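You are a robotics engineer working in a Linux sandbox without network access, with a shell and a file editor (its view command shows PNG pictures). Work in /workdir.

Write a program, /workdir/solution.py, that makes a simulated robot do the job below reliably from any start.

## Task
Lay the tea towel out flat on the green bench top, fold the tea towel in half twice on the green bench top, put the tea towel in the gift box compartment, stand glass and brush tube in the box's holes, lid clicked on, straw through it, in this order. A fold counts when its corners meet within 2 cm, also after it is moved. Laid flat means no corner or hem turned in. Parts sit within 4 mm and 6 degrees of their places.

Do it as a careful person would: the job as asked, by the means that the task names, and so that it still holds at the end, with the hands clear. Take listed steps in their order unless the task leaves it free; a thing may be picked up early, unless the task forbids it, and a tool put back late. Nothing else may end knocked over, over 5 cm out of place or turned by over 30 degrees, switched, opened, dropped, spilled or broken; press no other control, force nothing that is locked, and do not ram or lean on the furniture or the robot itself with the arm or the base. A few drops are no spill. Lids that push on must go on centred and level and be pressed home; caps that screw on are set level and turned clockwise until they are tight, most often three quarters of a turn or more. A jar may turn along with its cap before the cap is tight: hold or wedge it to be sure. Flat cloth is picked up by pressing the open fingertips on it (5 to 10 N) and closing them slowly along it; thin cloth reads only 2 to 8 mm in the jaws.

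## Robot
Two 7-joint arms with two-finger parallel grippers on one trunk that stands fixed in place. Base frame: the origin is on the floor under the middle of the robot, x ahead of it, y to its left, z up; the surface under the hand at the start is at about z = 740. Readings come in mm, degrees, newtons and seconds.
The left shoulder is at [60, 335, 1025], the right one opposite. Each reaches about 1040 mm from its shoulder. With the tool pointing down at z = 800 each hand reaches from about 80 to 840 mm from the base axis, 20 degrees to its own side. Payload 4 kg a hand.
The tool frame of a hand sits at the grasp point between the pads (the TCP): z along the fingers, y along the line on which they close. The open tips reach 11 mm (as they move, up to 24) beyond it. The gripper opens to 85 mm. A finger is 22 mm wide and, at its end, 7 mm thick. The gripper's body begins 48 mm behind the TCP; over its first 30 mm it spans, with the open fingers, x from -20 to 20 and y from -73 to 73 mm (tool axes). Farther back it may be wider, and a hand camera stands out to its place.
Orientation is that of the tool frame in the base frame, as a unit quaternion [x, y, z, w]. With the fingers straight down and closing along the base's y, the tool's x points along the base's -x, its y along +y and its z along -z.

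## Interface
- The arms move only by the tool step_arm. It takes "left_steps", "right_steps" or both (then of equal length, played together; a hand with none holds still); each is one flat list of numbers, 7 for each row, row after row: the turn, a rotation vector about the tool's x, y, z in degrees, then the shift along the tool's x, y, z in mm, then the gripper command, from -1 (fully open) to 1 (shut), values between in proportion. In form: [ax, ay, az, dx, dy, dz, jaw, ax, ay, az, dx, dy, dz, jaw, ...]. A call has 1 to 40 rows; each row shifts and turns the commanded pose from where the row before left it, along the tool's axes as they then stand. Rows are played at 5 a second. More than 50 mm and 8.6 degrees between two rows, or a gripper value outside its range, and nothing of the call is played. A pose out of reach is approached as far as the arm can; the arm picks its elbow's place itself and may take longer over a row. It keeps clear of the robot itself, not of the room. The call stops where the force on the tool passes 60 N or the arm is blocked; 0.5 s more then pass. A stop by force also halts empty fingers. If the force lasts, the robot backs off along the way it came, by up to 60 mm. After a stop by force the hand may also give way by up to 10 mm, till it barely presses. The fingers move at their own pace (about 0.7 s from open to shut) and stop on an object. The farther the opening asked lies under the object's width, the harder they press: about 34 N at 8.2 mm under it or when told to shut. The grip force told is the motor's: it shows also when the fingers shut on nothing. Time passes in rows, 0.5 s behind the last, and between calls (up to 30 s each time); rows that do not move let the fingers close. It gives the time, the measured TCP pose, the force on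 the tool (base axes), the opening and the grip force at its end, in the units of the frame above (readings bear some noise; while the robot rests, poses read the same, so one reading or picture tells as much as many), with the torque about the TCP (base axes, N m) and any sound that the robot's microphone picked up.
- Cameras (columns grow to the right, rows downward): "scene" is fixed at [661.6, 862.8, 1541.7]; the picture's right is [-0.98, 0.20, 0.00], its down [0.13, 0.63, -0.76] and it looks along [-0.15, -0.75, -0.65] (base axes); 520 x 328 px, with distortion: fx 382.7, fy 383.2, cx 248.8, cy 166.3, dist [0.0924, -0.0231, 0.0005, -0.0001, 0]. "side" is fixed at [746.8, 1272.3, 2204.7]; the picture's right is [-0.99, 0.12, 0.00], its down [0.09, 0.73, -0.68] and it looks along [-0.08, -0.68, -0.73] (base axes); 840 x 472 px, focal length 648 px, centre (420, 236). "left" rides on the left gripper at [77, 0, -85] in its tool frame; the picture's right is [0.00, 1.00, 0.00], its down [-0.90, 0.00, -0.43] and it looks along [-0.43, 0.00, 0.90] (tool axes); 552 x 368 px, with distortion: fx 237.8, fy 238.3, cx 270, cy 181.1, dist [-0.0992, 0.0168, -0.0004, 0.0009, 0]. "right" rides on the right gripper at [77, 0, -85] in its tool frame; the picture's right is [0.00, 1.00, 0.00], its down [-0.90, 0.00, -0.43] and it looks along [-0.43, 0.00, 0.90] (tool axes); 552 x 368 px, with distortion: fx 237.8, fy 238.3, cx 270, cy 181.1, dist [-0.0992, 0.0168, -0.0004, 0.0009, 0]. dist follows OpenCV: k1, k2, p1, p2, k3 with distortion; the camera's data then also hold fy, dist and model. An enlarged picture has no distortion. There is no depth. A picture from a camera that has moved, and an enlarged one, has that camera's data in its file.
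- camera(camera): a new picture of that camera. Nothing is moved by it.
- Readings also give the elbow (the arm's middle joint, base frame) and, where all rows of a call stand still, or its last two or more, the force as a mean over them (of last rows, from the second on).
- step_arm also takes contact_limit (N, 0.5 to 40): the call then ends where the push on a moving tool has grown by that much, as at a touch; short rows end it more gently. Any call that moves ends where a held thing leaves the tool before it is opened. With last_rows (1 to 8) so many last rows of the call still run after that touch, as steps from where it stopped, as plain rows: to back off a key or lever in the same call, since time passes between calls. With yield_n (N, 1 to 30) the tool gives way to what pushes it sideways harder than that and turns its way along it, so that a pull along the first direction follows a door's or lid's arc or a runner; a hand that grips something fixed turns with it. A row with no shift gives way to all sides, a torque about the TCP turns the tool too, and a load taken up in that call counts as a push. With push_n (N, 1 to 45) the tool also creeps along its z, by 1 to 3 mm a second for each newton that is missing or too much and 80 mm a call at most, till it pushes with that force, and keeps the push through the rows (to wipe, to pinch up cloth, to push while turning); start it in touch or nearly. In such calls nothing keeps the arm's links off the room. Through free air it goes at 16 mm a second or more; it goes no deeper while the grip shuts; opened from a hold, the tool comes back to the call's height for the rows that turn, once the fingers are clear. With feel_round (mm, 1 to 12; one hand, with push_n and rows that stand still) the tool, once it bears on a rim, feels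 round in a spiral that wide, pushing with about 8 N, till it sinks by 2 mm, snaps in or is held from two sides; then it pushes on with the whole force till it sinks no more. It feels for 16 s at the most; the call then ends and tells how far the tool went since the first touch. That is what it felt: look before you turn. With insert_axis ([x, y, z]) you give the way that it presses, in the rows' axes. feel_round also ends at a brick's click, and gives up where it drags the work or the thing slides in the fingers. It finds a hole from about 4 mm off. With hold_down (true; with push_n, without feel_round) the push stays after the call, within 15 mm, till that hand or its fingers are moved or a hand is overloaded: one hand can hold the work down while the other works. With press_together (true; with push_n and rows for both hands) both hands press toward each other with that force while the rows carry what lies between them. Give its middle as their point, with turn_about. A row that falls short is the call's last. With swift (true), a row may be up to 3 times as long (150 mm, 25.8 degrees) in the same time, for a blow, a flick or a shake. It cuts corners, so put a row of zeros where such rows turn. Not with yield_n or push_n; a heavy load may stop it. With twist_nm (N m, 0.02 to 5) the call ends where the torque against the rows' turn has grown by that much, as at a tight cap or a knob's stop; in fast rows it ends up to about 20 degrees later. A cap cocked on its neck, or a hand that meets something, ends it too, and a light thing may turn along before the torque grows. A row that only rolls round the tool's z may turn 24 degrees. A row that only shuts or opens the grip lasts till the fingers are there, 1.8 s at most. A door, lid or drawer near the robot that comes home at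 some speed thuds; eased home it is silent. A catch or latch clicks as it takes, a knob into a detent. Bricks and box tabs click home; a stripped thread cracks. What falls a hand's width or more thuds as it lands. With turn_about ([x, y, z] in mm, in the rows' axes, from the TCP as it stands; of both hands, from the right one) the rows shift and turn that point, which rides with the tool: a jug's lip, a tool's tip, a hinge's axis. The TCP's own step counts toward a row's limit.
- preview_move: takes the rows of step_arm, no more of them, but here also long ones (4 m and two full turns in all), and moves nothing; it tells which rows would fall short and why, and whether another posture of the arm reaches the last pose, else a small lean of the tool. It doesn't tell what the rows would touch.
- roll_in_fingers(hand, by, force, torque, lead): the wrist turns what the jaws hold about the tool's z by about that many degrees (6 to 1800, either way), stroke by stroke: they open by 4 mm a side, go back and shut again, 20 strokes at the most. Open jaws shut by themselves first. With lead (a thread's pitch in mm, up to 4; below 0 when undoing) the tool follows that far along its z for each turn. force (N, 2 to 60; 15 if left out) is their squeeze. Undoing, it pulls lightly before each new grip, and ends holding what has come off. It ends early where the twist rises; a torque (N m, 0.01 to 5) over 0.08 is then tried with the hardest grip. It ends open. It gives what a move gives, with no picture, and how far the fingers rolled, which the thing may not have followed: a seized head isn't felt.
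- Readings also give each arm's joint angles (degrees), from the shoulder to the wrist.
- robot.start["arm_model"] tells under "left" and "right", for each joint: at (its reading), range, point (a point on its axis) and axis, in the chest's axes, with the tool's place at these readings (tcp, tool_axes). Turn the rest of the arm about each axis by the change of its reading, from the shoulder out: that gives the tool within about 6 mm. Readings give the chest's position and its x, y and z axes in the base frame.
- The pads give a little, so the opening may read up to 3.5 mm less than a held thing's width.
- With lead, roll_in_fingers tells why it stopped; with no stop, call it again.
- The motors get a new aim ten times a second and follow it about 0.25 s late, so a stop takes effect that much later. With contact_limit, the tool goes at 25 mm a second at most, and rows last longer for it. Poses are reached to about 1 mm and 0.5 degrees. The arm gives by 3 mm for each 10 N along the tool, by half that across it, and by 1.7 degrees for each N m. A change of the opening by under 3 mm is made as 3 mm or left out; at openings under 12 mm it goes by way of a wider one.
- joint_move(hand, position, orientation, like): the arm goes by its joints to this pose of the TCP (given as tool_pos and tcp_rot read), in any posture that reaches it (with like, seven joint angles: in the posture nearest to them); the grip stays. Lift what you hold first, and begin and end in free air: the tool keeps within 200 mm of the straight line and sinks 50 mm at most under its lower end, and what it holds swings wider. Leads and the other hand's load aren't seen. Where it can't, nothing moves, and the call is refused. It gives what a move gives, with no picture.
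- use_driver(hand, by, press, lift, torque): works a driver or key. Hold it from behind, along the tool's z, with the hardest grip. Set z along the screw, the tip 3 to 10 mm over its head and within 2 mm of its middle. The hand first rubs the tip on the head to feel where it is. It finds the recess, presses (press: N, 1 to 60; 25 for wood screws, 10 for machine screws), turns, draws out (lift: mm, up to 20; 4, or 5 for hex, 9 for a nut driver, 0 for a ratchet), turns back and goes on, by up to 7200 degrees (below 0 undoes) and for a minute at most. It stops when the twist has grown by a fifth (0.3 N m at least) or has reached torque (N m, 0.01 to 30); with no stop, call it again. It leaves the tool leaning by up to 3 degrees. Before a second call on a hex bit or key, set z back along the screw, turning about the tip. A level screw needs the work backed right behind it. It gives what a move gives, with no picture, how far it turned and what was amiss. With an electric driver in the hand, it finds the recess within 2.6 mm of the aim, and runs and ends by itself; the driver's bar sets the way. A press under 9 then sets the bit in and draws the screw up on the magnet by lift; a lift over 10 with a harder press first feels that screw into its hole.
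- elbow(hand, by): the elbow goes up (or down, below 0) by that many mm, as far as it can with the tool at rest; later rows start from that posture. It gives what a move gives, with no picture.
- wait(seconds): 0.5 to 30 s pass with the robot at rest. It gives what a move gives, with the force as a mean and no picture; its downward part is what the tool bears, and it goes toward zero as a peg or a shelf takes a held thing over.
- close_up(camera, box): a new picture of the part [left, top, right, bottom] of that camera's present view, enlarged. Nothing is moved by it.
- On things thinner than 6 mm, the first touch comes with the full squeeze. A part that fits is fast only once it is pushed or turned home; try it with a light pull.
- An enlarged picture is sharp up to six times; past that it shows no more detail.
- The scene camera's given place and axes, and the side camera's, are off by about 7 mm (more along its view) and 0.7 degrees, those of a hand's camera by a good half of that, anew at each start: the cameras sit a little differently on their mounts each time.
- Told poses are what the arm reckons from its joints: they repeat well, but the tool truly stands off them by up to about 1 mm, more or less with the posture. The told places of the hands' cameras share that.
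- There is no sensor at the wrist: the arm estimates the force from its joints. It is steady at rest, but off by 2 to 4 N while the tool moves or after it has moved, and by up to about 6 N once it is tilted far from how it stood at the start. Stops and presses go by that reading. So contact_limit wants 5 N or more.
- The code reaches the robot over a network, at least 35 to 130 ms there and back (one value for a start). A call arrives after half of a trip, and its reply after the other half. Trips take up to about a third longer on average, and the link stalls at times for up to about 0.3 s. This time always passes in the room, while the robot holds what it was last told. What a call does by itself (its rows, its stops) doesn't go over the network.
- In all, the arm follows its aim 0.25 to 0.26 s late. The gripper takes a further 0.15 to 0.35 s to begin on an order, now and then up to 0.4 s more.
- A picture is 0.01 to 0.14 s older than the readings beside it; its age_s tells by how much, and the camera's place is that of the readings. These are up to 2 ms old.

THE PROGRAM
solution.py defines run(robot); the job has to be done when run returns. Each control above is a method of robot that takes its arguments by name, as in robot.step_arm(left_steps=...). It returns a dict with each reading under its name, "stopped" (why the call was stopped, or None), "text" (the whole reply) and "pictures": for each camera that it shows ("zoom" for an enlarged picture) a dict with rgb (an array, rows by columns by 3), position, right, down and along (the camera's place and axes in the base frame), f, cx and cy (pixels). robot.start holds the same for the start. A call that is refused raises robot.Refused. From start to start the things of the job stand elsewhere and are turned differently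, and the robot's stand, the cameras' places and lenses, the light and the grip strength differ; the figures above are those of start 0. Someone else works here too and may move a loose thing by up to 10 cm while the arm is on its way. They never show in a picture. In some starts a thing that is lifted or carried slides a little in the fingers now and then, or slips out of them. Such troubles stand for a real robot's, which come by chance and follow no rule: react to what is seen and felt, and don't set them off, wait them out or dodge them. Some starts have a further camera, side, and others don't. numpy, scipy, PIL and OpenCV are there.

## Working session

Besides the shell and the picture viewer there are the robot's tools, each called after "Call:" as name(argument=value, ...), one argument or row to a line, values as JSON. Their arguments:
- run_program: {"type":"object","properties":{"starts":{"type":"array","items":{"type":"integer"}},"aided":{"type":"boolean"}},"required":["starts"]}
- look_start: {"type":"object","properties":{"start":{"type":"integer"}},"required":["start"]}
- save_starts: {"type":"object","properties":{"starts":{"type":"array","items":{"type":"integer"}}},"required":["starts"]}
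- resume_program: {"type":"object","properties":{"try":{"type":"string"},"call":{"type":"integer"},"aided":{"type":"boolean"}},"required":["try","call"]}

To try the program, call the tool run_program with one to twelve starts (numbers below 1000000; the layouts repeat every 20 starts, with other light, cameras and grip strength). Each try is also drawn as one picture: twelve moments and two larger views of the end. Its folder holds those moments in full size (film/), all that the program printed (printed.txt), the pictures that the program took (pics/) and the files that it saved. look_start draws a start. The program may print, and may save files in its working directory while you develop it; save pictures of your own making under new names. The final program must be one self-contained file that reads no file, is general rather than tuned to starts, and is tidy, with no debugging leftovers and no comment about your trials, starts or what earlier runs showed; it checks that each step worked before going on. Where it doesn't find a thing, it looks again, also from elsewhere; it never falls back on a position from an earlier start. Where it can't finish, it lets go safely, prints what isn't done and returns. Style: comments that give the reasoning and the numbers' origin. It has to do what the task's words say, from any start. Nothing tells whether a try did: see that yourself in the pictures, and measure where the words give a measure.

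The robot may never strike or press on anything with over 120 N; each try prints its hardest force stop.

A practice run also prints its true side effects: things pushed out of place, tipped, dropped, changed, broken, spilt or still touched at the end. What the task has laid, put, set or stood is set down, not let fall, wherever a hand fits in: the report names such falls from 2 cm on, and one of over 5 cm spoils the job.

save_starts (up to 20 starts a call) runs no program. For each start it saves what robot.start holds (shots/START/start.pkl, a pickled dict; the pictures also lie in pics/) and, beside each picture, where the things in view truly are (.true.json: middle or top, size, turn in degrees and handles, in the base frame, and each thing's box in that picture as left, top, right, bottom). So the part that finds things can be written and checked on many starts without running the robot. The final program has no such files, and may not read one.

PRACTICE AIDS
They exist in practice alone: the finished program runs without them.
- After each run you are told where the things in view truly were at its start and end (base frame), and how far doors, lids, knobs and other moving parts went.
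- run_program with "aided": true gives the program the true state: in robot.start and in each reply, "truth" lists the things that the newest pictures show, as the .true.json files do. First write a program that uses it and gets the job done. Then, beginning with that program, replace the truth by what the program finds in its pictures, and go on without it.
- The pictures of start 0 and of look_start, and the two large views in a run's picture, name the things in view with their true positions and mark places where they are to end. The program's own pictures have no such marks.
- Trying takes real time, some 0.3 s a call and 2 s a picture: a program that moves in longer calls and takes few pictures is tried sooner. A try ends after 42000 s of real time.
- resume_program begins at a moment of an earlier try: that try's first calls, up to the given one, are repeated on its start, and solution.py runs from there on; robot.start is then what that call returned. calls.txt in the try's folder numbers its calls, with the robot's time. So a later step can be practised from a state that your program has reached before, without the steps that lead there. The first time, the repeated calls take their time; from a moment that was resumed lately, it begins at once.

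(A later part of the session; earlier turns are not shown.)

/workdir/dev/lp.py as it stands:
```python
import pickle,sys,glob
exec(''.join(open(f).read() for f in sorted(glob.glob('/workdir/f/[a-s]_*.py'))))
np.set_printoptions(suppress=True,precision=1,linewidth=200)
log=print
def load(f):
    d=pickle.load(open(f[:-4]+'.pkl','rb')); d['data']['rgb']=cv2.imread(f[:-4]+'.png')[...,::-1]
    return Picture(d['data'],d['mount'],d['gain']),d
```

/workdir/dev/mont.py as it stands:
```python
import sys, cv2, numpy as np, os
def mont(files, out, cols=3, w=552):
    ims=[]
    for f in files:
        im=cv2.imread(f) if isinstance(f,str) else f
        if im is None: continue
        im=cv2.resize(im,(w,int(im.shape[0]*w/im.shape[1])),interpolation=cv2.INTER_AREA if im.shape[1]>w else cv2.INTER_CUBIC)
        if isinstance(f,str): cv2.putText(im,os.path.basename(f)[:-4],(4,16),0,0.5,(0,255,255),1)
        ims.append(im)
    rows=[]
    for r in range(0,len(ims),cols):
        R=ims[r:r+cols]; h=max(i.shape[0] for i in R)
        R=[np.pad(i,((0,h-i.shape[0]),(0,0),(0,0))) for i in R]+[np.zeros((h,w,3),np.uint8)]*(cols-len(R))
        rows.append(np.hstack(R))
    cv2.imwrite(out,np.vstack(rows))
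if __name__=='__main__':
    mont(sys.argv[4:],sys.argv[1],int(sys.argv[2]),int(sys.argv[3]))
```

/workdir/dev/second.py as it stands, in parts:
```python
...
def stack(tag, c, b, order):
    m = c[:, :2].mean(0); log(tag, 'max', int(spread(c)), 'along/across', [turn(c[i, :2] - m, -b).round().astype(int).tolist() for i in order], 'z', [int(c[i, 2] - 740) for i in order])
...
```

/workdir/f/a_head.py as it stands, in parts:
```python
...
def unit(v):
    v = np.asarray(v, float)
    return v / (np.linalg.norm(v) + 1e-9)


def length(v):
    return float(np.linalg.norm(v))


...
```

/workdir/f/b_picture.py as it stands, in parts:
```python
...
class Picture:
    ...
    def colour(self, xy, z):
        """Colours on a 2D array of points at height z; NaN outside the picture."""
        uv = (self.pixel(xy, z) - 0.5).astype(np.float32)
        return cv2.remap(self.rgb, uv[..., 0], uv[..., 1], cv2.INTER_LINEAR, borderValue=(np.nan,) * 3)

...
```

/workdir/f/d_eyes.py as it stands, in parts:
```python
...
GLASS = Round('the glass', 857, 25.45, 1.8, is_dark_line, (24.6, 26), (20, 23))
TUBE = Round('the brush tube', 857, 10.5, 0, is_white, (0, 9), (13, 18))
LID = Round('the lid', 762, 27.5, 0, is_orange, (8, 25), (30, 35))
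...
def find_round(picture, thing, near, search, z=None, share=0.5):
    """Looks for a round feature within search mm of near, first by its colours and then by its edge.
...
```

```bash
cd /workdir; python3 - <<'E'
exec(open('/workdir/dev/lp.py').read())
for s in (215,201,214,208,204):
    f=glob.glob(f'runs/022_start{s}/s*_edge.png')[0]; p,d=load(f)
    print(d['truth'].get('green bench top'), p.position)
    g=np.stack(np.meshgrid(np.arange(215,292,2.) if s==204 else np.arange(215,242,1.),np.arange(600,720,2.),indexing='ij'),-1)
    c=np.nanmean(p.colour(g,740),1); print([(int(x),int(k[1])) for x,k in zip(g[:,0,0],c)])
for f in sorted(glob.glob('runs/022_start215/s*_strip.png')+glob.glob('runs/022_start215/s*_state.png')[:2]):
    p,d=load(f); g=np.stack(np.meshgrid(np.arange(215,242,1.),np.arange(740,780,2.),indexing='ij'),-1)
    c=np.nanmean(p.colour(g,740),1); print(f,p.position,[(int(x),int(np.nan_to_num(k[1]))) for x,k in zip(g[:,0,0],c)])
E
grep -h calib runs/022_start2*/log.txt | cut -c1-150
```

```text
{'name': 'green bench top', 'top': [630.0, 230.0, 740.0], 'size': [1250.0, 800.0], 'yaw': 90.0} [ 294.1  660.7 1075.7]
[(215, 51), (216, 51), (217, 50), (218, 49), (219, 48), (220, 47), (221, 47), (222, 46), (223, 46), (224, 47), (225, 58), (226, 78), (227, 95), (228, 104), (229, 106), (230, 106), (231, 106), (232, 106), (233, 106), (234, 106), (235, 106), (236, 107), (237, 107), (238, 107), (239, 107), (240, 107), (241, 107)]
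{'name': 'green bench top', 'top': [630.0, 230.0, 740.0], 'size': [1250.0, 800.0], 'yaw': 90.0} [ 301.5  665.1 1080.4]
[(215, 52), (216, 52), (217, 51), (218, 50), (219, 50), (220, 49), (221, 49), (222, 50), (223, 59), (224, 85), (225, 102), (226, 105), (227, 105), (228, 105), (229, 106), (230, 106), (231, 106), (232, 106), (233, 106), (234, 106), (235, 107), (236, 107), (237, 107), (238, 107), (239, 107), (240, 107), (241, 108)]
{'name': 'green bench top', 'top': [630.0, 230.0, 740.0], 'size': [1250.0, 800.0], 'yaw': 90.0} [ 296.4  662.  1079.5]
[(215, 53), (216, 53), (217, 52), (218, 52), (219, 52), (220, 51), (221, 50), (222, 55), (223, 72), (224, 98), (225, 108), (226, 108), (227, 107), (228, 107), (229, 108), (230, 108), (231, 108), (232, 109), (233, 109), (234, 109), (235, 108), (236, 108), (237, 109), (238, 109), (239, 109), (240, 109), (241, 109)]
{'name': 'green bench top', 'top': [630.0, 230.0, 740.0], 'size': [1250.0, 800.0], 'yaw': 90.0} [ 302.9  660.9 1081.2]
[(215, 55), (216, 55), (217, 54), (218, 53), (219, 53), (220, 52), (221, 52), (222, 51), (223, 50), (224, 51), (225, 46), (226, 60), (227, 87), (228, 107), (229, 108), (230, 108), (231, 108), (232, 108), (233, 108), (234, 108), (235, 108), (236, 109), (237, 109), (238, 109), (239, 109), (240, 109), (241, 109)]
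{'name': 'green bench top', 'top': [680.0, 280.0, 740.0], 'size': [1250.0, 800.0], 'yaw': 90.0} [ 301.2  661.8 1083.9]
[(215, 53), (217, 53), (219, 53), (221, 53), (223, 53), (225, 53), (227, 52), (229, 52), (231, 51), (233, 50), (235, 47), (237, 45), (239, 44), (241, 42), (243, 42), (245, 41), (247, 41), (249, 41), (251, 41), (253, 41), (255, 41), (257, 41), (259, 41), (261, 41), (263, 41), (265, 41), (267, 40), (269, 40), (271, 40), (273, 40), (275, 57), (277, 105), (279, 107), (281, 107), (283, 108), (285, 108), (287, 108), (289, 108), (291, 108)]
runs/022_start215/s11_state.png [ 432.8  450.9 1167.8] [(215, 52), (216, 52), (217, 52), (218, 52), (219, 51), (220, 51), (221, 51), (222, 51), (223, 51), (224, 54), (225, 63), (226, 75), (227, 86), (228, 95), (229, 98), (230, 99), (231, 99), (232, 99), (233, 99), (234, 99), (235, 100), (236, 100), (237, 100), (238, 100), (239, 99), (240, 99), (241, 99)]
runs/022_start215/s14_state.png [ 421.5  518.7 1165.5] [(215, 50), (216, 50), (217, 50), (218, 51), (219, 51), (220, 51), (221, 51), (222, 51), (223, 52), (224, 53), (225, 58), (226, 65), (227, 73), (228, 81), (229, 88), (230, 92), (231, 96), (232, 97), (233, 98), (234, 98), (235, 99), (236, 99), (237, 100), (238, 100), (239, 100), (240, 99), (241, 99)]
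runs/022_start215/s21_strip.png [ 454.6  636.6 1135.6] [(215, 58), (216, 58), (217, 58), (218, 58), (219, 58), (220, 58), (221, 58), (222, 58), (223, 58), (224, 60), (225, 67), (226, 80), (227, 94), (228, 102), (229, 104), (230, 104), (231, 104), (232, 104), (233, 104), (234, 104), (235, 104), (236, 104), (237, 103), (238, 103), (239, 103), (240, 103), (241, 103)]
runs/022_start215/s22_strip.png [ 455.4  636.2 1135.3] [(215, 58), (216, 58), (217, 58), (218, 58), (219, 58), (220, 58), (221, 58), (222, 58), (223, 58), (224, 59), (225, 65), (226, 78), (227, 93), (228, 101), (229, 104), (230, 104), (231, 104), (232, 104), (233, 104), (234, 104), (235, 104), (236, 104), (237, 104), (238, 103), (239, 103), (240, 104), (241, 104)]
runs/022_start215/s23_strip.png [ 425.5  633.9 1135.2] [(215, 57), (216, 57), (217, 57), (218, 57), (219, 57), (220, 57), (221, 58), (222, 58), (223, 59), (224, 60), (225, 66), (226, 77), (227, 91), (228, 99), (229, 102), (230, 102), (231, 102), (232, 101), (233, 101), (234, 101), (235, 101), (236, 101), (237, 101), (238, 101), (239, 101), (240, 101), (241, 101)]
calib left [-2.99, -0.18, -0.73, -0.01, 0.49, 0.06] 9 rms 0.3 [[-0.3, -1.0], [-1.3, -1.0], [-1.2, -0.6]]
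calib right [2.75, 1.26, -3.13, -0.2, 0.05, 0.0] 9 rms 0.2 [[1.1, 0.4], [-0.1, -0.3], [0.0, 0.6]]
calib left [-4.13, -2.47, -1.1, -0.14, 0.1, 0.02] 9 rms 0.2 [[0.4, -0.1], [-2.6, -1.1], [-1.7, -0.2]]
calib right [-1.57, -2.36, 6.8, -0.12, 0.01, 0.01] 9 rms 0.2 [[0.3, 0.2], [0.3, -1.0], [-0.7, 0.2]]
calib left [-3.05, -2.45, 1.28, -0.07, 0.01, 0.01] 9 rms 0.2 [[-1.1, 0.7], [-2.5, 0.4], [-1.7, 0.6]]
calib right [-2.34, -2.08, 0.76, -0.07, 0.02, 0.01] 9 rms 0.2 [[0.6, -0.2], [-0.2, -0.8], [0.2, -0.1]]
calib left [-0.48, -1.37, -5.75, -0.04, -0.04, -0.01] 9 rms 0.2 [[0.8, 1.5], [-0.2, 0.1], [0.4, 0.5]]
calib right [-0.93, -2.74, -0.23, -0.25, 0.12, 0.04] 9 rms 0.3 [[0.4, 1.0], [0.1, 0.8], [0.1, 0.3]]
calib left [4.29, -1.66, -3.42, 0.35, 0.07, -0.01] 9 rms 0.2 [[-0.7, 0.2], [-1.2, -1.1], [-1.4, 0.0]]
calib right [-2.68, 0.23, 5.38, -0.23, 0.03, -0.06] 9 rms 0.3 [[0.8, 0.5], [-0.3, -0.1], [-0.4, 0.9]]
calib left [-2.09, -3.18, 0.6, 0.13, 0.42, 0.04] 9 rms 0.2 [[0.2, 0.5], [1.1, -0.7], [0.1, -0.0]]
calib right [-2.71, 2.91, 1.95, -0.32, 0.25, 0.09] 9 rms 0.2 [[-0.5, 0.8], [0.5, 0.0], [-0.6, 0.4]]
calib left [0.78, 4.19, -0.51, -0.14, 0.1, 0.02] 9 rms 0.3 [[-0.7, 0.0], [0.5, -0.6], [0.1, 0.3]]
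calib right [-0.15, 1.6, -6.27, -0.19, -0.11, 0.02] 9 rms 0.3 [[0.1, 0.3], [0.0, 0.2], [0.2, 0.7]]
calib left [1.77, 1.26, 3.99, 0.6, 0.33, -0.01] 9 rms 0.2 [[1.0, 1.3], [0.0, -0.3], [0.4, 1.3]]
calib right [3.7, 5.19, -7.01, 0.09, -0.28, -0.09] 9 rms 0.2 [[-0.1, 0.6], [-2.2, -1.1], [-1.2, 0.6]]
calib left [-1.33, 4.2, 2.33, 0.06, -0.58, -0.13] 9 rms 0.3 [[0.1, 1.9], [-0.8, 1.0], [-0.7, 1.4]]
calib right [-1.93, -1.19, -0.35, -0.07, -0.02, -0.01] 9 rms 0.2 [[0.1, 0.0], [-0.0, -0.6], [-0.5, -0.3]]
calib left [0.01, 3.89, 5.22, -0.0, -0.12, -0.11] 9 rms 0.2 [[0.5, 0.1], [0.4, 0.4], [0.1, 0.5]]
calib right [-1.68, 0.2, -4.33, -0.02, -0.15, -0.34] 9 rms 0.2 [[1.3, -0.5], [-1.4, -0.8], [0.4, -0.2]]
calib left [-0.55, 3.57, -7.78, 0.03, -0.04, -0.01] 9 rms 0.3 [[-1.3, 0.6], [-0.8, 0.6], [-1.7, 0.4]]
calib right [0.39, -1.34, -2.26, 0.13, -0.05, 0.03] 9 rms 0.3 [[-0.3, -0.3], [0.4, -0.5], [-0.3, -0.4]]
calib left [-2.91, 0.95, -1.9, -0.29, -0.16, 0.06] 9 rms 1.1 [[-0.7, 2.9], [0.6, 3.0], [0.4, 2.7]]
calib right [-0.21, -1.16, 0.24, -0.07, -0.39, 0.04] 9 rms 1.3 [[-0.2, 1.1], [0.5, 2.1], [0.5, 1.4]]
```

```bash
cd /workdir; for s in 201 208 209 214 215 217; do echo "== $s"; sed -n '/^FOLD1/,$p' runs/022_start$s/log.txt | grep -E "^     true|plan|CLAMP|far|over|SHORT|TEXT" | head -10 | cut -c1-200 | sed 's/ open.*//'; done; grep -h "tea towel" runs/022_start{201,208,209,214}/*.txt | head
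```

```text
== 201
     true [[405, 758, 742], [410, 751, 754], [732, 588, 750], [733, 588, 742]]
     true [[249, 717, 742], [258, 714, 754], [681, 648, 750], [681, 648, 742]]
     true [[205, 714, 730], [209, 710, 752], [637, 679, 750], [638, 680, 742]]
  plan [[209.0, 574.0], [203.0, 715.0], [641.0, 676.0], [620.0, 530.0]] along -2.9 depth 17.1
  CLAMP 2.3 [-1.0, 1.5, -1.2] [-138, 71, -41, 118, -24, 27, 49]
  far [489.2, 695.9] -6.1 goal [466.9, 648.0] [[195, 710, 929], [211, 713, 921], [480, 702, 750], [480, 703, 742]]
     over [[481, 694, 780], [486, 693, 754], [480, 702, 750], [481, 703, 742]]
  TEXT left hand out of reach, approached as far as the arm can: row 6 (row 6: joint 6 at its end (1 is at the shoulder); short by 11.0 mm and 0.0 degrees)
  SHORT [('left', array([487.7, 646.7, 785.1]), array([505., 645., 794., 264., -50.,   5.,  24.]), [-19.4, 85.2, 28.8, 20.1, 0.9, 117.6, -50.5])]
== 208
     true [[387, 753, 745], [392, 751, 745], [740, 659, 747], [736, 656, 742]]
     true [[257, 713, 744], [261, 714, 744], [693, 661, 747], [690, 659, 742]]
     true [[209, 715, 732], [211, 715, 739], [646, 689, 747], [643, 686, 742]]
  plan [[209.0, 571.0], [212.0, 715.0], [648.0, 690.0], [632.0, 541.0]] along -1.5 depth 9.8
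  CLAMP 2.4 [3.6, -0.3, -0.9] [-136, 68, -37, 119, -35, 28, 58]
  far [489.4, 708.1] -3.6 goal [476.5, 658.8] [[190, 708, 928], [193, 707, 922], [485, 710, 747], [482, 707, 742]]
     over [[488, 700, 780], [494, 700, 770], [485, 710, 746], [482, 707, 741]]
  TEXT left hand out of reach, approached as far as the arm can: row 6 (row 6: joint 6 at its end (1 is at the shoulder); short by 7.0 mm and 0.0 degrees)
  SHORT [('left', array([498.4, 654.8, 783.6]), array([511., 653., 792., 266., -47.,   6.,  24.]), [-22.7, 85.2, 11.4, 16.8, 15.4, 117.6, -56.0])]
== 209
     true [[316, 713, 748], [322, 714, 747], [739, 615, 742], [729, 618, 741]]
     true [[250, 713, 747], [256, 714, 746], [690, 672, 742], [681, 671, 741]]
     true [[206, 712, 736], [211, 714, 743], [647, 694, 743], [638, 693, 741]]
  plan [[209.0, 572.0], [210.0, 715.0], [648.0, 697.0], [634.0, 552.0]] along 0.0 depth 8.5
  CLAMP 2.8 [-1.0, -1.6, -2.9] [-140, 71, -41, 122, -30, 23, 55]
  far [488.0, 708.5] -1.7 goal [477.7, 646.8] [[211, 712, 923], [210, 713, 920], [487, 706, 743], [479, 704, 741]]
     over [[495, 706, 763], [493, 707, 760], [487, 706, 743], [479, 704, 741]]
  TEXT left hand out of reach, approached as far as the arm can: row 6 (row 6: joint 6 at its end (1 is at the shoulder); short by 11.0 mm and 0.0 degrees)
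  SHORT [('left', array([495.8, 646.5, 784.7]), array([513., 645., 794., 268., -47.,   4.,  24.]), [-20.9, 84.9, 25.7, 18.2, 1.0, 117.8, -55.3])]
== 214
     true [[330, 734, 741], [334, 733, 743], [735, 611, 746], [727, 610, 744]]
     true [[248, 714, 741], [252, 714, 743], [686, 665, 746], [679, 661, 743]]
     true [[206, 712, 729], [206, 712, 741], [642, 692, 746], [636, 688, 743]]
  plan [[207.0, 571.0], [206.0, 715.0], [642.0, 692.0], [626.0, 547.0]] along 0.0 depth 11.5
  CLAMP 2.4 [-1.2, -0.1, 1.6] [-141, 72, -42, 122, -26, 23, 51]
  far [484.5, 705.5] -2.8 goal [470.0, 644.1] [[199, 711, 929], [204, 713, 924], [482, 706, 746], [476, 703, 744]]
     over [[485, 702, 773], [488, 702, 761], [482, 706, 745], [477, 703, 743]]
  TEXT left hand out of reach, approached as far as the arm can: row 5 (row 5: joint 6 at its end (1 is at the shoulder); short by 5.0 mm and 0.0 degrees)
  SHORT [('left', array([485.3, 644. , 784.4]), array([505., 642., 794., 267., -49.,   3.,  24.]), [-20.6, 84.7, 26.0, 20.4, 1.3, 118.0, -53.3])]
== 215
     true [[312, 717, 741], [316, 710, 743], [734, 636, 750], [732, 637, 742]]
     true [[249, 714, 741], [253, 708, 743], [687, 677, 750], [684, 678, 742]]
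     true [[204, 713, 733], [209, 705, 737], [642, 698, 750], [639, 699, 742]]
  plan [[208.0, 571.0], [211.0, 712.0], [648.0, 698.0], [634.0, 552.0]] along 0.0 depth 8.5
  CLAMP 2.4 [-0.4, -0.1, -0.9] [-120, 60, -12, 124, -66, 44, 89]
  far [491.5, 707.0] -3.0 goal [479.8, 645.5] [[211, 711, 927], [210, 707, 918], [483, 706, 750], [480, 707, 742]]
     over [[499, 708, 770], [495, 704, 765], [483, 707, 749], [481, 707, 741]]
  TEXT left hand out of reach, approached as far as the arm can: row 7 (row 7: joint 6 at its end (1 is at the shoulder); short by 8.0 mm and 2.0 degrees)
     true [[501, 710, 753], [500, 707, 751], [483, 707, 747], [480, 708, 741]]
     true [[265, 659, 752], [270, 677, 755], [277, 663, 746], [278, 662, 741]]
== 217
     true [[385, 750, 741], [386, 746, 743], [736, 639, 750], [730, 638, 748]]
     true [[253, 714, 741], [256, 711, 743], [689, 660, 752], [683, 657, 750]]
     true [[208, 714, 731], [211, 708, 734], [643, 687, 752], [637, 684, 750]]
  plan [[208.0, 570.0], [212.0, 712.0], [646.0, 688.0], [628.0, 541.0]] along 0.0 depth 7.0
  CLAMP 2.2 [-0.2, 1.8, 1.6] [-138, 69, -39, 121, -34, 26, 58]
  far [495.0, 699.5] -5.1 goal [483.6, 650.3] [[191, 708, 926], [193, 703, 923], [485, 701, 752], [479, 698, 750]]
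     over [[497, 694, 779], [497, 692, 774], [486, 702, 747], [482, 699, 743]]
  TEXT left hand out of reach, approached as far as the arm can: row 7 (row 7: joint 6 at its end (1 is at the shoulder); short by 8.0 mm and 1.0 degrees)
     true [[508, 702, 750], [509, 700, 748], [486, 702, 744], [482, 699, 743]]
     true [[268, 667, 746], [270, 690, 753], [278, 671, 744], [283, 669, 742]]
```

```bash
cd /workdir; grep -hE "CLAMP|laid|carry" runs/022_start21[57]/log.txt; cat f/h_rigid.py f/t_rigid.py
```

```text
  CLAMP 2.4 [-0.4, -0.1, -0.9] [-120, 60, -12, 124, -66, 44, 89]
  carry grip [-85.9, -60.9] way -31.3 side -1 yaw 58.7 end [520.5, 188.8]
  CLAMP 4.1 [1.8, -1.0, 5.2] [24, -88, 117, 124, 41, 26, -12]
  laid [-21, 47, -41, 131, -32, -26, 153] [0.5, -0.6, 2.5]
  CLAMP 2.2 [-0.2, 1.8, 1.6] [-138, 69, -39, 121, -34, 26, 58]
  carry grip [-89.5, -51.7] way -23.3 side -1 yaw 66.7 end [495.5, 2.9]
  CLAMP 4.1 [2.3, 1.0, 10.0] [25, -83, 124, 128, 27, 20, 2]
  laid [47, 40, 5, 121, -28, -15, 98] [3.3, 0.1, 4.3]
# ---------------------------------------------------------------- glass, tube, lid and straw
# The left hand takes every part leaned by CAMERA_TILT. That adds 130 mm to its reach, and its camera
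# looks straight down on the part in the jaws and on the place ahead. In the tray the fingers point
# from the lid's end to the tube's, which keeps the hand's body off the tall straw. The parts are
# round, so the hand may turn about the vertical on the way.

# top: the feature on its top; tall and wide: its size; home: its usual place along the tray. The
# jaws come with the opening gap and take it depth below its top, ahead mm beyond the TCP. Its foot
# is carried at the height travels, enters the feature place and comes to rest at the height rests.
Part = namedtuple('Part', 'top tall wide home gap depth ahead travels place rests')
FLOOR = BENCH + 4  # of the box
GLASS_STANDING = GLASS._replace(z=FLOOR + 112)
LID_ON = LID._replace(z=GLASS_STANDING.z + 9)
GLASS_PART = Part(GLASS, 112, 56, -18, 80, 30, 0, 820, BIG_HOLE, FLOOR)  # taken under its shoulder
TUBE_PART = Part(TUBE, 112, 21, 108, 42, 16, 0, 915, SMALL_HOLE, FLOOR)  # travels over the straw
LID_PART = Part(LID, 17, 55, -100, 68, 6, 15.5, 885, GLASS_STANDING, GLASS_STANDING.z - 8)  # by the pads' ends
STRAW_PART = Part(STRAW, 155, 8, 52, 30, 7, 0, 893, LID_ON, FLOOR + 5)  # little of it stands out of the lid


def leaned(point, way, opening=KEEP):
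    return np.array([*point, 180 + heading(way), *(CAMERA_TILT * way), opening])


def way_at(xy):
    """The way for the fingers to point at a place in the box: to the right as in the tray, which keeps the
    wrist from folding over the shoulder, and only as far outward as the reach at the straw's height asks."""
    outward = heading(xy - SHOULDER['left'][:2])
    for angle in np.linspace(min(outward, -80), outward, 20):
        if length([*xy, 1045] - WRIST_BACK * finger_axis(CAMERA_TILT * toward(angle)) - SHOULDER['left']) < 660:
            break
    return toward(angle)


def look_down(arms, eyes, thing, near, way):
    """Looks at a feature from close above; if it is not there, searches as far round as it may have been moved."""
    low = max(thing.z + 165, 1030)
    for height, reach in ((low, 45), (1130, 150), (low, 45), (1200, 220), (low, 45)):
        aim = view_aim(near - 12 * way, height, 180 + heading(way), opening=KEEP)
        arms.move(left=[arms.shifted('left', dz=max(0, 940 - arms.aim['left'][2])), np.r_[aim[:2], max(aim[2], 940), aim[3:]], aim])
        CFG['tag'] = 'down'  #DBG
        sight = find_round(eyes.close(near, thing.z, reach + thing.radius), thing, near, reach)
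        if sight and height == low:
            return sight
        near = sight.xy if sight else near
    raise Failed(thing.name + ' was not found')


def pick(arms, eyes, part, near, way):
    """Takes a part with the fingers pointing along way and lifts it straight out. Gives the aim it was taken at."""
    for _ in range(4):
        near = look_down(arms, eyes, part.top, near, way).xy
        grip = leaned([*near, part.top.z - part.depth] - part.ahead * finger_axis(CAMERA_TILT * way), way, part.gap)
        over = grip + [0, 0, part.depth + 32, 0, 0, 0, 0]
        arms.move(left=over, speed=30)
        CFG['tag'] = 'over'  #DBG
        sight = find_round(eyes.close(near, part.top.z, 20 + part.top.radius), part.top, near, 4, share=0.45)
        log('pick', part.top.name, near, sight and np.r_[sight.xy - near, sight.z], [t['centre'][:2] for n, t in eyes.fresh.items() if n.split()[-1] == part.top.name.split()[-1]])  #DBG
        if not sight or length(sight.xy - near) > 3:
            continue  # moved since the look
        if not arms.move(left=grip, speed=8, contact_limit=10, may_stop=True):
            arms.move(left=arms.shifted('left', opening=0), rest=2)
            log('  grip', arms.opening('left'), arms.state['left_grasp_force'], arms.force('left'), [int(q) for q in arms.state['left_joint angles']])  #DBG
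            if abs(arms.opening('left') - part.wide + 1) < 3.5:
                lift = part.travels - (part.top.z - part.tall)
                arms.move(left=[arms.shifted('left', dz=30), arms.shifted('left', dz=lift)], speed=[12, 35])
                return grip
        arms.move(left=[arms.shifted('left', opening=part.gap), over], speed=20)
    raise Failed(part.top.name + ' could not be gripped')


def foot_in_hand(arms, eyes, part):
    """Where the middle of the held part's foot is, from the TCP."""
    if arms.opening('left') < part.wide - 6:
        raise Failed(part.top.name + ' slipped out of the fingers')
    tcp = arms.position('left')
    top = tcp + part.ahead * finger_axis(arms.aim['left'][4:6]) + [0, 0, part.depth]
    CFG['tag'] = 'hand'  #DBG
    if part is STRAW_PART: eyes.close(top[:2], top[2], 40); log('  straw', [(np.array(t['centre']) - top + [0, 0, part.tall / 2], t['tilt']) for n, t in eyes.fresh.items() if n.split()[-1] == 'straw'])  #DBG
    if part is not STRAW_PART:  # its dark bore does not show between the dark fingers
        picture = eyes.close(top[:2], top[2], 22 + part.top.radius)
        for z in top[2] - np.array([0, 5, 10, 16]):
            sight = find_round(picture, part.top, top[:2], 12, z, share=0.4)
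            if sight:
                true_z = z if part is TUBE_PART else sight.z  # the cap is too small to tell its distance
                seen = np.array([*picture.place(picture.pixel(sight.xy, z), true_z), true_z])
                log('  in hand', seen - top, 'w', arms.opening('left'), [(np.round(np.array(t['centre']) - top + [0, 0, part.tall / 2], 1).tolist(), t['tilt']) for n, t in eyes.fresh.items() if n.split()[-1] == part.top.name.split()[-1]])  #DBG
                # This look is good to 3 mm and the grip to 1 mm: so it counts only if the part has slid.
                top = seen if length(seen - top) > 4 else top
                break
        else: log('  in hand: not seen')  #DBG
    return top - [0, 0, part.tall] - tcp


def lower(arms, z, foot):
    """Lowers the held part until it touches or its foot is at height z; gives the foot's height."""
    arms.move(left=arms.shifted('left', dz=z - foot[2] - arms.aim['left'][2]), speed=5, contact_limit=8, may_stop=True)
    log('  lowered', arms.position('left') + foot, 'to', z, arms.force('left'))  #DBG
    return arms.position('left')[2] + foot[2]


def set_in(arms, eyes, part, near):
    """Carries the held part to its place and lowers it in until it rests. Gives the place, or None if the
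    part does not go in; it is then still held, at its travelling height."""
    place = part.place
    for attempt in range(3):
        way = way_at(near)
        height = part.travels + part.tall - part.depth
        for search in (25, 150):
            # From this far back the held part does not hide the place.
            arms.move(left=leaned([*(near - (42 + place.radius) * way), height], way), speed=35)
            CFG['tag'] = 'place'  #DBG
            sight = find_round(eyes.close(near, place.z, search + place.radius), place, near, search)
            if sight:
                break
            height += 50
        if not sight:
            return None
        log('set', part.top.name, sight.xy, 'moved', sight.xy - near, 'z', sight.z, [int(q) for q in arms.state['left_joint angles']])  #DBG
        moved, near = length(sight.xy - near), sight.xy
        if moved > 25:
            continue  # look at it squarely first
        foot = foot_in_hand(arms, eyes, part)
        at = lambda z: leaned([*near, z] - foot, way)
        arms.move(left=[at(part.travels), at(place.z + 20)], speed=30)
        foot = foot_in_hand(arms, eyes, part)
        arms.move(left=at(place.z + 16), speed=10)
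        entered = (place.z + part.rests) / 2
        if lower(arms, part.rests - 4, foot) > entered:
            down = arms.rotation('left').inv().apply([0, 0, -1]).tolist()
            arms.move(left=arms.shifted('left'), rest=2, push_n=10, feel_round=4 + 3 * attempt, insert_axis=down, may_stop=True)
            log('  felt', arms.position('left') + foot - [*near, 0], arms.force('left'))  #DBG
            if lower(arms, part.rests - 4, foot) > entered:
                arms.move(left=arms.shifted('left', dz=part.travels - place.z), speed=20)
                continue
        arms.move(left=[arms.shifted('left', opening=part.gap), arms.shifted('left', dz=part.depth + 45)], speed=15)
        return near
    return None


def stand(arms, eyes, part, tray, near):
    """Takes a part from the tray to its place, checks it there and gives where it stands."""
    grip = pick(arms, eyes, part, tray.centre + part.home * tray.axis, tray.axis)
    lifted = arms.aim['left'].copy()
    place = set_in(arms, eyes, part, near)
    if place is None:
        arms.move(left=[lifted, np.r_[grip[:2], grip[2] + 40, lifted[3:]]], speed=30)
        arms.move(left=np.r_[grip[:6], 0], speed=5, contact_limit=8, may_stop=True)
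        arms.move(left=[arms.shifted('left', opening=part.gap), arms.shifted('left', dz=120)], speed=20)
        raise Failed(part.top.name + ' did not go into its place and was put back')
    top = part.top._replace(z=part.rests + part.tall)
    if part is STRAW_PART:
        # Seen from aside, the straw's grey top stands against the orange lid, clear of the bore.
        arms.move(left=view_aim(place - 50 * way_at(place), top.z + 175, 180 + heading(way_at(place))))
        CFG['tag'] = 'straw'  #DBG
        orange = is_orange(eyes.close(place, top.z, 40).colour(square(place, 2, 0.5), top.z)).mean()
        log('CHECK straw', orange, [(t['centre'], t['tilt']) for n, t in eyes.fresh.items() if n.split()[-1] == 'straw'])  #DBG
        if orange > 0.7:
            raise Failed('the straw does not stand in the lid')
        return place
    sight = look_down(arms, eyes, top, place, way_at(place))
    log('CHECK', part.top.name, sight.xy - place, sight.z, [(t['centre'], t['tilt']) for n, t in eyes.fresh.items() if n.split()[-1] == part.top.name.split()[-1]])  #DBG
    if part is not TUBE_PART and sight.z > top.z + 8:
        raise Failed(top.name + ' stands too high')
    return sight.xy


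def snapped(arms):
    return 'snap' in arms.heard or 'click' in arms.heard


def press_lid(arms, eyes, xy):
    """Presses the lid with both fingertips, one on each side of its bore, until it clicks."""
    way = unit(xy - SHOULDER['left'][:2])
    lean = lean_to_reach('left', np.array([*xy, LID_ON.z + 50]), reach=650)
    # If the hand leans, the tips' lowest edges go on the lid's diameter, so that it is pressed level.
    sine = np.sin(np.radians(length(lean)))
    edge = tip_length(26) * finger_axis(lean) - (10 * np.array([*way, sine]) if sine > 0.02 else 0)
    at = lambda z: [*([*xy, z] - edge), 180 + heading(way), *lean, 26]
    arms.move(left=[at(LID_ON.z + 45), at(LID_ON.z + 14)], speed=25)
    arms.move(left=at(LID_ON.z - 5), speed=3, contact_limit=6, may_stop=True)
    log('  touch', arms.position('left') + edge - [*xy, 0], arms.force('left'), lean)  #DBG
    down = arms.rotation('left').inv().apply([0, 0, -1]).tolist()
    for force in (15, 25, 35, 45):
        if not snapped(arms):
            arms.move(left=arms.shifted('left'), rest=8, push_n=force, insert_axis=down, may_stop=True)
            log('  press', force, arms.position('left') + edge - [*xy, 0], arms.force('left'))  #DBG
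    arms.move(left=at(LID_ON.z + 50), speed=20)
    s = look_down(arms, eyes, LID_ON, xy, way_at(xy)); log('CHECK lid', s.xy - xy, s.z, eyes.fresh.get('dark gift lid', {}).get('foot_top_z'))  #DBG


def stand_parts(arms, eyes):
    box, tray = survey(arms, eyes)
    glass = stand(arms, eyes, GLASS_PART, tray, box.big)
    stand(arms, eyes, TUBE_PART, tray, box.small)
    arms.heard = ''
    glass = stand(arms, eyes, LID_PART, tray, glass)
    for _ in range(2):
        if not snapped(arms):
            press_lid(arms, eyes, glass)
    log('LID', snapped(arms))  #DBG
    stand(arms, eyes, STRAW_PART, tray, glass)


def run(robot):
    try:
        arms = Arms(robot); eyes = Eyes(arms)
        box, tray = survey(arms, eyes)
        eyes.calibrate('left', tray.centre)
        stand_parts(arms, eyes)
        log('DONE', arms.state['time_s'], 'real', round(time.time() - T0))
    except Exception: log('LOST', traceback.format_exc())
```

```bash
cd /workdir; python3 - <<'E'
exec(open('/workdir/dev/lp.py').read())
# stripe geometry from flat states
for f in ['runs/022_start201/'+x for x in sorted(__import__('os').listdir('runs/022_start201')) if x.endswith('state.png')][-2:]:
    p,d=load(f); c=np.array(d['truth']['tea towel']['own_corners'])[:,:2]; print(c, d['truth']['tea towel'])
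    for i in range(2):
        a,b,e=c[i],c[i+1],c[i-1]; u=unit(b-a); n=unit(e-a)
        s=np.arange(-10,70,1.); g=a+np.arange(80,200,2.)[None,:,None]*u+s[:,None,None]*n
        col=np.nanmean(p.colour(g,742),1); print(round(length(b-a)),' '.join(f'{int(x)}:{int(k[1])}' for x,k in zip(s,col)))
E
for s in 201 208 209 214 215 217 219; do grep -B1 "^STATE 1\|^STATE 0.[5-9]" runs/022_start$s/log.txt | grep -v "^--" | paste - - | sed 's/.*open/open/; s/sides.*STATE//' | cut -c1-110; done | sort | awk '{printf "%s %s|%s %s %s %s; ", $2,$4,$7,$8,$9,$10}'
```

```text
[[288. 623.]
 [575. 616.]
 [578. 188.]
 [292. 193.]] {'name': 'tea towel', 'centre': [434.0, 406.0, 741.0], 'corners': [[288.0, 623.0, 741.0], [292.0, 193.0, 741.0], [578.0, 188.0, 748.0], [575.0, 616.0, 754.0]], 'top_z': 754.0, 'own_corners': [[288.0, 623.0, 741.0], [575.0, 616.0, 754.0], [578.0, 188.0, 748.0], [292.0, 193.0, 741.0]], 'lies_open': 1.0}
287 -10:106 -9:106 -8:106 -7:105 -6:105 -5:116 -4:146 -3:185 -2:210 -1:214 0:213 1:213 2:213 3:214 4:214 5:214 6:214 7:214 8:214 9:214 10:214 11:215 12:215 13:215 14:215 15:215 16:215 17:215 18:215 19:215 20:217 21:208 22:170 23:113 24:72 25:59 26:58 27:59 28:70 29:108 30:163 31:203 32:216 33:215 34:214 35:215 36:215 37:215 38:214 39:214 40:214 41:214 42:214 43:214 44:214 45:214 46:214 47:214 48:214 49:214 50:214 51:214 52:214 53:214 54:214 55:214 56:214 57:214 58:214 59:214 60:214 61:214 62:214 63:214 64:214 65:214 66:214 67:214 68:214 69:214
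428 -10:106 -9:106 -8:106 -7:104 -6:102 -5:120 -4:189 -3:210 -2:210 -1:210 0:212 1:212 2:213 3:213 4:213 5:213 6:214 7:214 8:214 9:214 10:214 11:214 12:214 13:214 14:216 15:199 16:127 17:71 18:56 19:58 20:57 21:57 22:58 23:56 24:87 25:163 26:214 27:216 28:214 29:215 30:215 31:214 32:213 33:220 34:202 35:132 36:68 37:57 38:58 39:56 40:78 41:147 42:213 43:217 44:214 45:214 46:215 47:215 48:215 49:215 50:215 51:216 52:216 53:216 54:216 55:216 56:216 57:217 58:217 59:217 60:217 61:217 62:217 63:217 64:217 65:217 66:217 67:217 68:217 69:217
[[288. 621.]
 [576. 612.]
 [575. 185.]
 [286. 192.]] {'name': 'tea towel', 'centre': [433.0, 404.0, 741.0], 'corners': [[288.0, 621.0, 741.0], [286.0, 192.0, 741.0], [575.0, 185.0, 748.0], [576.0, 612.0, 755.0]], 'top_z': 755.0, 'own_corners': [[288.0, 621.0, 741.0], [576.0, 612.0, 755.0], [575.0, 185.0, 748.0], [286.0, 192.0, 741.0]], 'lies_open': 1.0}
288 -10:107 -9:107 -8:106 -7:104 -6:105 -5:123 -4:167 -3:205 -2:216 -1:214 0:213 1:214 2:214 3:214 4:215 5:215 6:215 7:215 8:215 9:215 10:215 11:215 12:215 13:215 14:216 15:216 16:216 17:216 18:215 19:217 20:217 21:195 22:140 23:87 24:62 25:58 26:58 27:61 28:85 29:137 30:189 31:214 32:216 33:215 34:215 35:215 36:215 37:215 38:215 39:215 40:215 41:215 42:215 43:215 44:215 45:215 46:215 47:215 48:215 49:215 50:215 51:215 52:215 53:214 54:214 55:214 56:214 57:214 58:214 59:214 60:214 61:214 62:214 63:214 64:215 65:215 66:215 67:215 68:215 69:215
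427 -10:106 -9:107 -8:106 -7:102 -6:111 -5:172 -4:211 -3:213 -2:212 -1:213 0:214 1:214 2:214 3:214 4:214 5:215 6:215 7:215 8:215 9:215 10:215 11:215 12:215 13:218 14:210 15:149 16:83 17:57 18:59 19:58 20:57 21:58 22:56 23:77 24:145 25:204 26:219 27:215 28:215 29:216 30:215 31:215 32:218 33:211 34:164 35:85 36:56 37:59 38:59 39:70 40:128 41:200 42:222 43:215 44:215 45:216 46:216 47:216 48:216 49:216 50:217 51:217 52:217 53:217 54:217 55:217 56:217 57:218 58:218 59:218 60:218 61:218 62:218 63:218 64:218 65:218 66:218 67:218 68:218 69:218
0.83 773.0|[0, 544, 540, 382]; 0.93 764.0|[173, 519, 589, 414]; 0.94 755.0|[0, 517, 544, 382]; 0.96 760.0|[470, 481, 353, 240]; 0.96 761.0|[463, 479, 272, 416]; 0.96 762.0|[443, 490, 87, 164]; 0.96 763.0|[123, 578, 573, 355]; 0.96 764.0|[144, 571, 528, 146]; 0.97 755.0|[222, 567, 526, 207]; 0.97 758.0|[452, 443, 209, 393]; 0.97 761.0|[454, 492, 285, 252]; 0.98 750.0|[495, 434, 499, 432]; 0.98 751.0|[513, 315, 524, 420]; 0.98 753.0|[472, 495, 308, 452]; 0.98 755.0|[436, 522, 499, 468]; 0.98 756.0|[454, 495, 402, 128]; 0.98 757.0|[328, 558, 522, 267]; 0.98 757.0|[423, 378, 549, 231]; 0.98 759.0|[495, 103, 357, 427]; 0.98 763.0|[171, 524, 555, 438]; 0.99 747.0|[459, 510, 544, 396]; 0.99 749.0|[405, 519, 414, 445]; 0.99 750.0|[468, 459, 418, 481]; 0.99 751.0|[450, 519, 452, 414]; 0.99 752.0|[488, 357, 551, 409]; 0.99 752.0|[508, 326, 445, 425]; 0.99 757.0|[522, 144, 533, 411]; 0.99 758.0|[492, 510, 434, 432]; 1.0 748.0|[528, 535, 567, 414]; 1.0 749.0|[441, 533, 441, 441]; 1.0 749.0|[447, 414, 504, 400]; 1.0 750.0|[488, 468, 492, 362]; 1.0 750.0|[495, 427, 535, 380]; 1.0 750.0|[504, 427, 544, 420]; 1.0 751.0|[272, 495, 524, 389]; 1.0 751.0|[515, 450, 443, 427]; 1.0 751.0|[522, 472, 488, 425]; 1.0 754.0|[441, 452, 531, 479]; 1.0 755.0|[441, 450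, 454, 443]; 1.0 757.0|[346, 544, 571, 434]; 
```

```bash
cd /workdir; python3 - <<'E'
exec(open('/workdir/dev/lp.py').read())
for f in sorted(glob.glob('runs/022_start219/s*_calib.png')):
    p,d=load(f); T=d['truth']; tray=np.array(T['narrow parts tray']['centre'][:2])
    out=[]
    for thing,n in ((LID,'dark gift lid'),(TUBE,'green brush tube'),(GLASS,'gift glass')):
        s=find_round(p,thing,tray,160); out.append((n[-5:],T.get(n,{}).get('centre'),s and (s.xy-T[n]['centre'][:2]).round(1).tolist(),s and round(s.z)))
    print(f[-14:],d['t'],out)
E
grep -h "calib" runs/021_start*/log.txt | cut -c1-140 | awk '{print $10,$11,$12}' | tr '\n' ';'; head -3 runs/022_start219/log.txt | cut -c1-250
```

```text
/s03_calib.png 7.6 [('t lid', [309.0, 126.0, 753.0], [-3.0, 3.3], 758), (' tube', [298.0, -82.0, 801.0], [-0.9, 10.8], 846), ('glass', [304.0, 44.0, 801.0], [-2.0, 2.8], 854)]
/s04_calib.png 10.6 [('t lid', [309.0, 126.0, 753.0], [-2.0, 1.1], 759), (' tube', [298.0, -82.0, 801.0], [-0.5, 2.0], 850), ('glass', [304.0, 44.0, 801.0], [-0.4, 1.0], 854)]
/s05_calib.png 13.5 [('t lid', [309.0, 126.0, 753.0], [1.2, 0.6], 760), (' tube', [298.0, -82.0, 801.0], [2.4, 1.9], 855), ('glass', [304.0, 44.0, 801.0], [2.4, 1.4], 855)]
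/s06_calib.png 21.2 [('t lid', [309.0, 126.0, 753.0], [-1.8, -0.2], 762), (' tube', [298.0, -82.0, 801.0], [-1.2, 0.1], 857), ('glass', [304.0, 44.0, 801.0], [-0.8, 0.1], 858)]
/s07_calib.png 24.9 [('t lid', [309.0, 126.0, 753.0], [-2.0, 3.5], 765), (' tube', [298.0, -82.0, 801.0], [-1.4, 3.2], 854), ('glass', [304.0, 44.0, 801.0], [-1.1, 3.1], 856)]
/s08_calib.png 27.8 [('t lid', [309.0, 126.0, 753.0], [1.0, 2.9], 763), (' tube', [298.0, -82.0, 801.0], [1.9, 10.6], 845), ('glass', [304.0, 44.0, 801.0], [1.2, 2.7], 857)]
rms 0.2 [[-0.4,;rms 0.2 [[-1.1,;rms 0.3 [[-0.7,;rms 0.3 [[-1.3,;survey box [574.0, 48.7] -87.5 tray [296.2, 45.8] -92.9 true [[578.0, 47.0, -87.0]]
{'styles': ['tilt', 'loose', 'high', 'press', 'wide14', 'wide28', 'tilt', 'loose', 'high'], 'spare': 5, 'shake': 0, 'off': 50}
calib left [-2.91, 0.95, -1.9, -0.29, -0.16, 0.06] 9 rms 1.1 [[-0.7, 2.9], [0.6, 3.0], [0.4, 2.7]]
```

```bash
cd /workdir; python3 dev/mont.py v/m.png 3 552 runs/022_start219/s0[3-8]_calib.png
```

```text
(no output)
```

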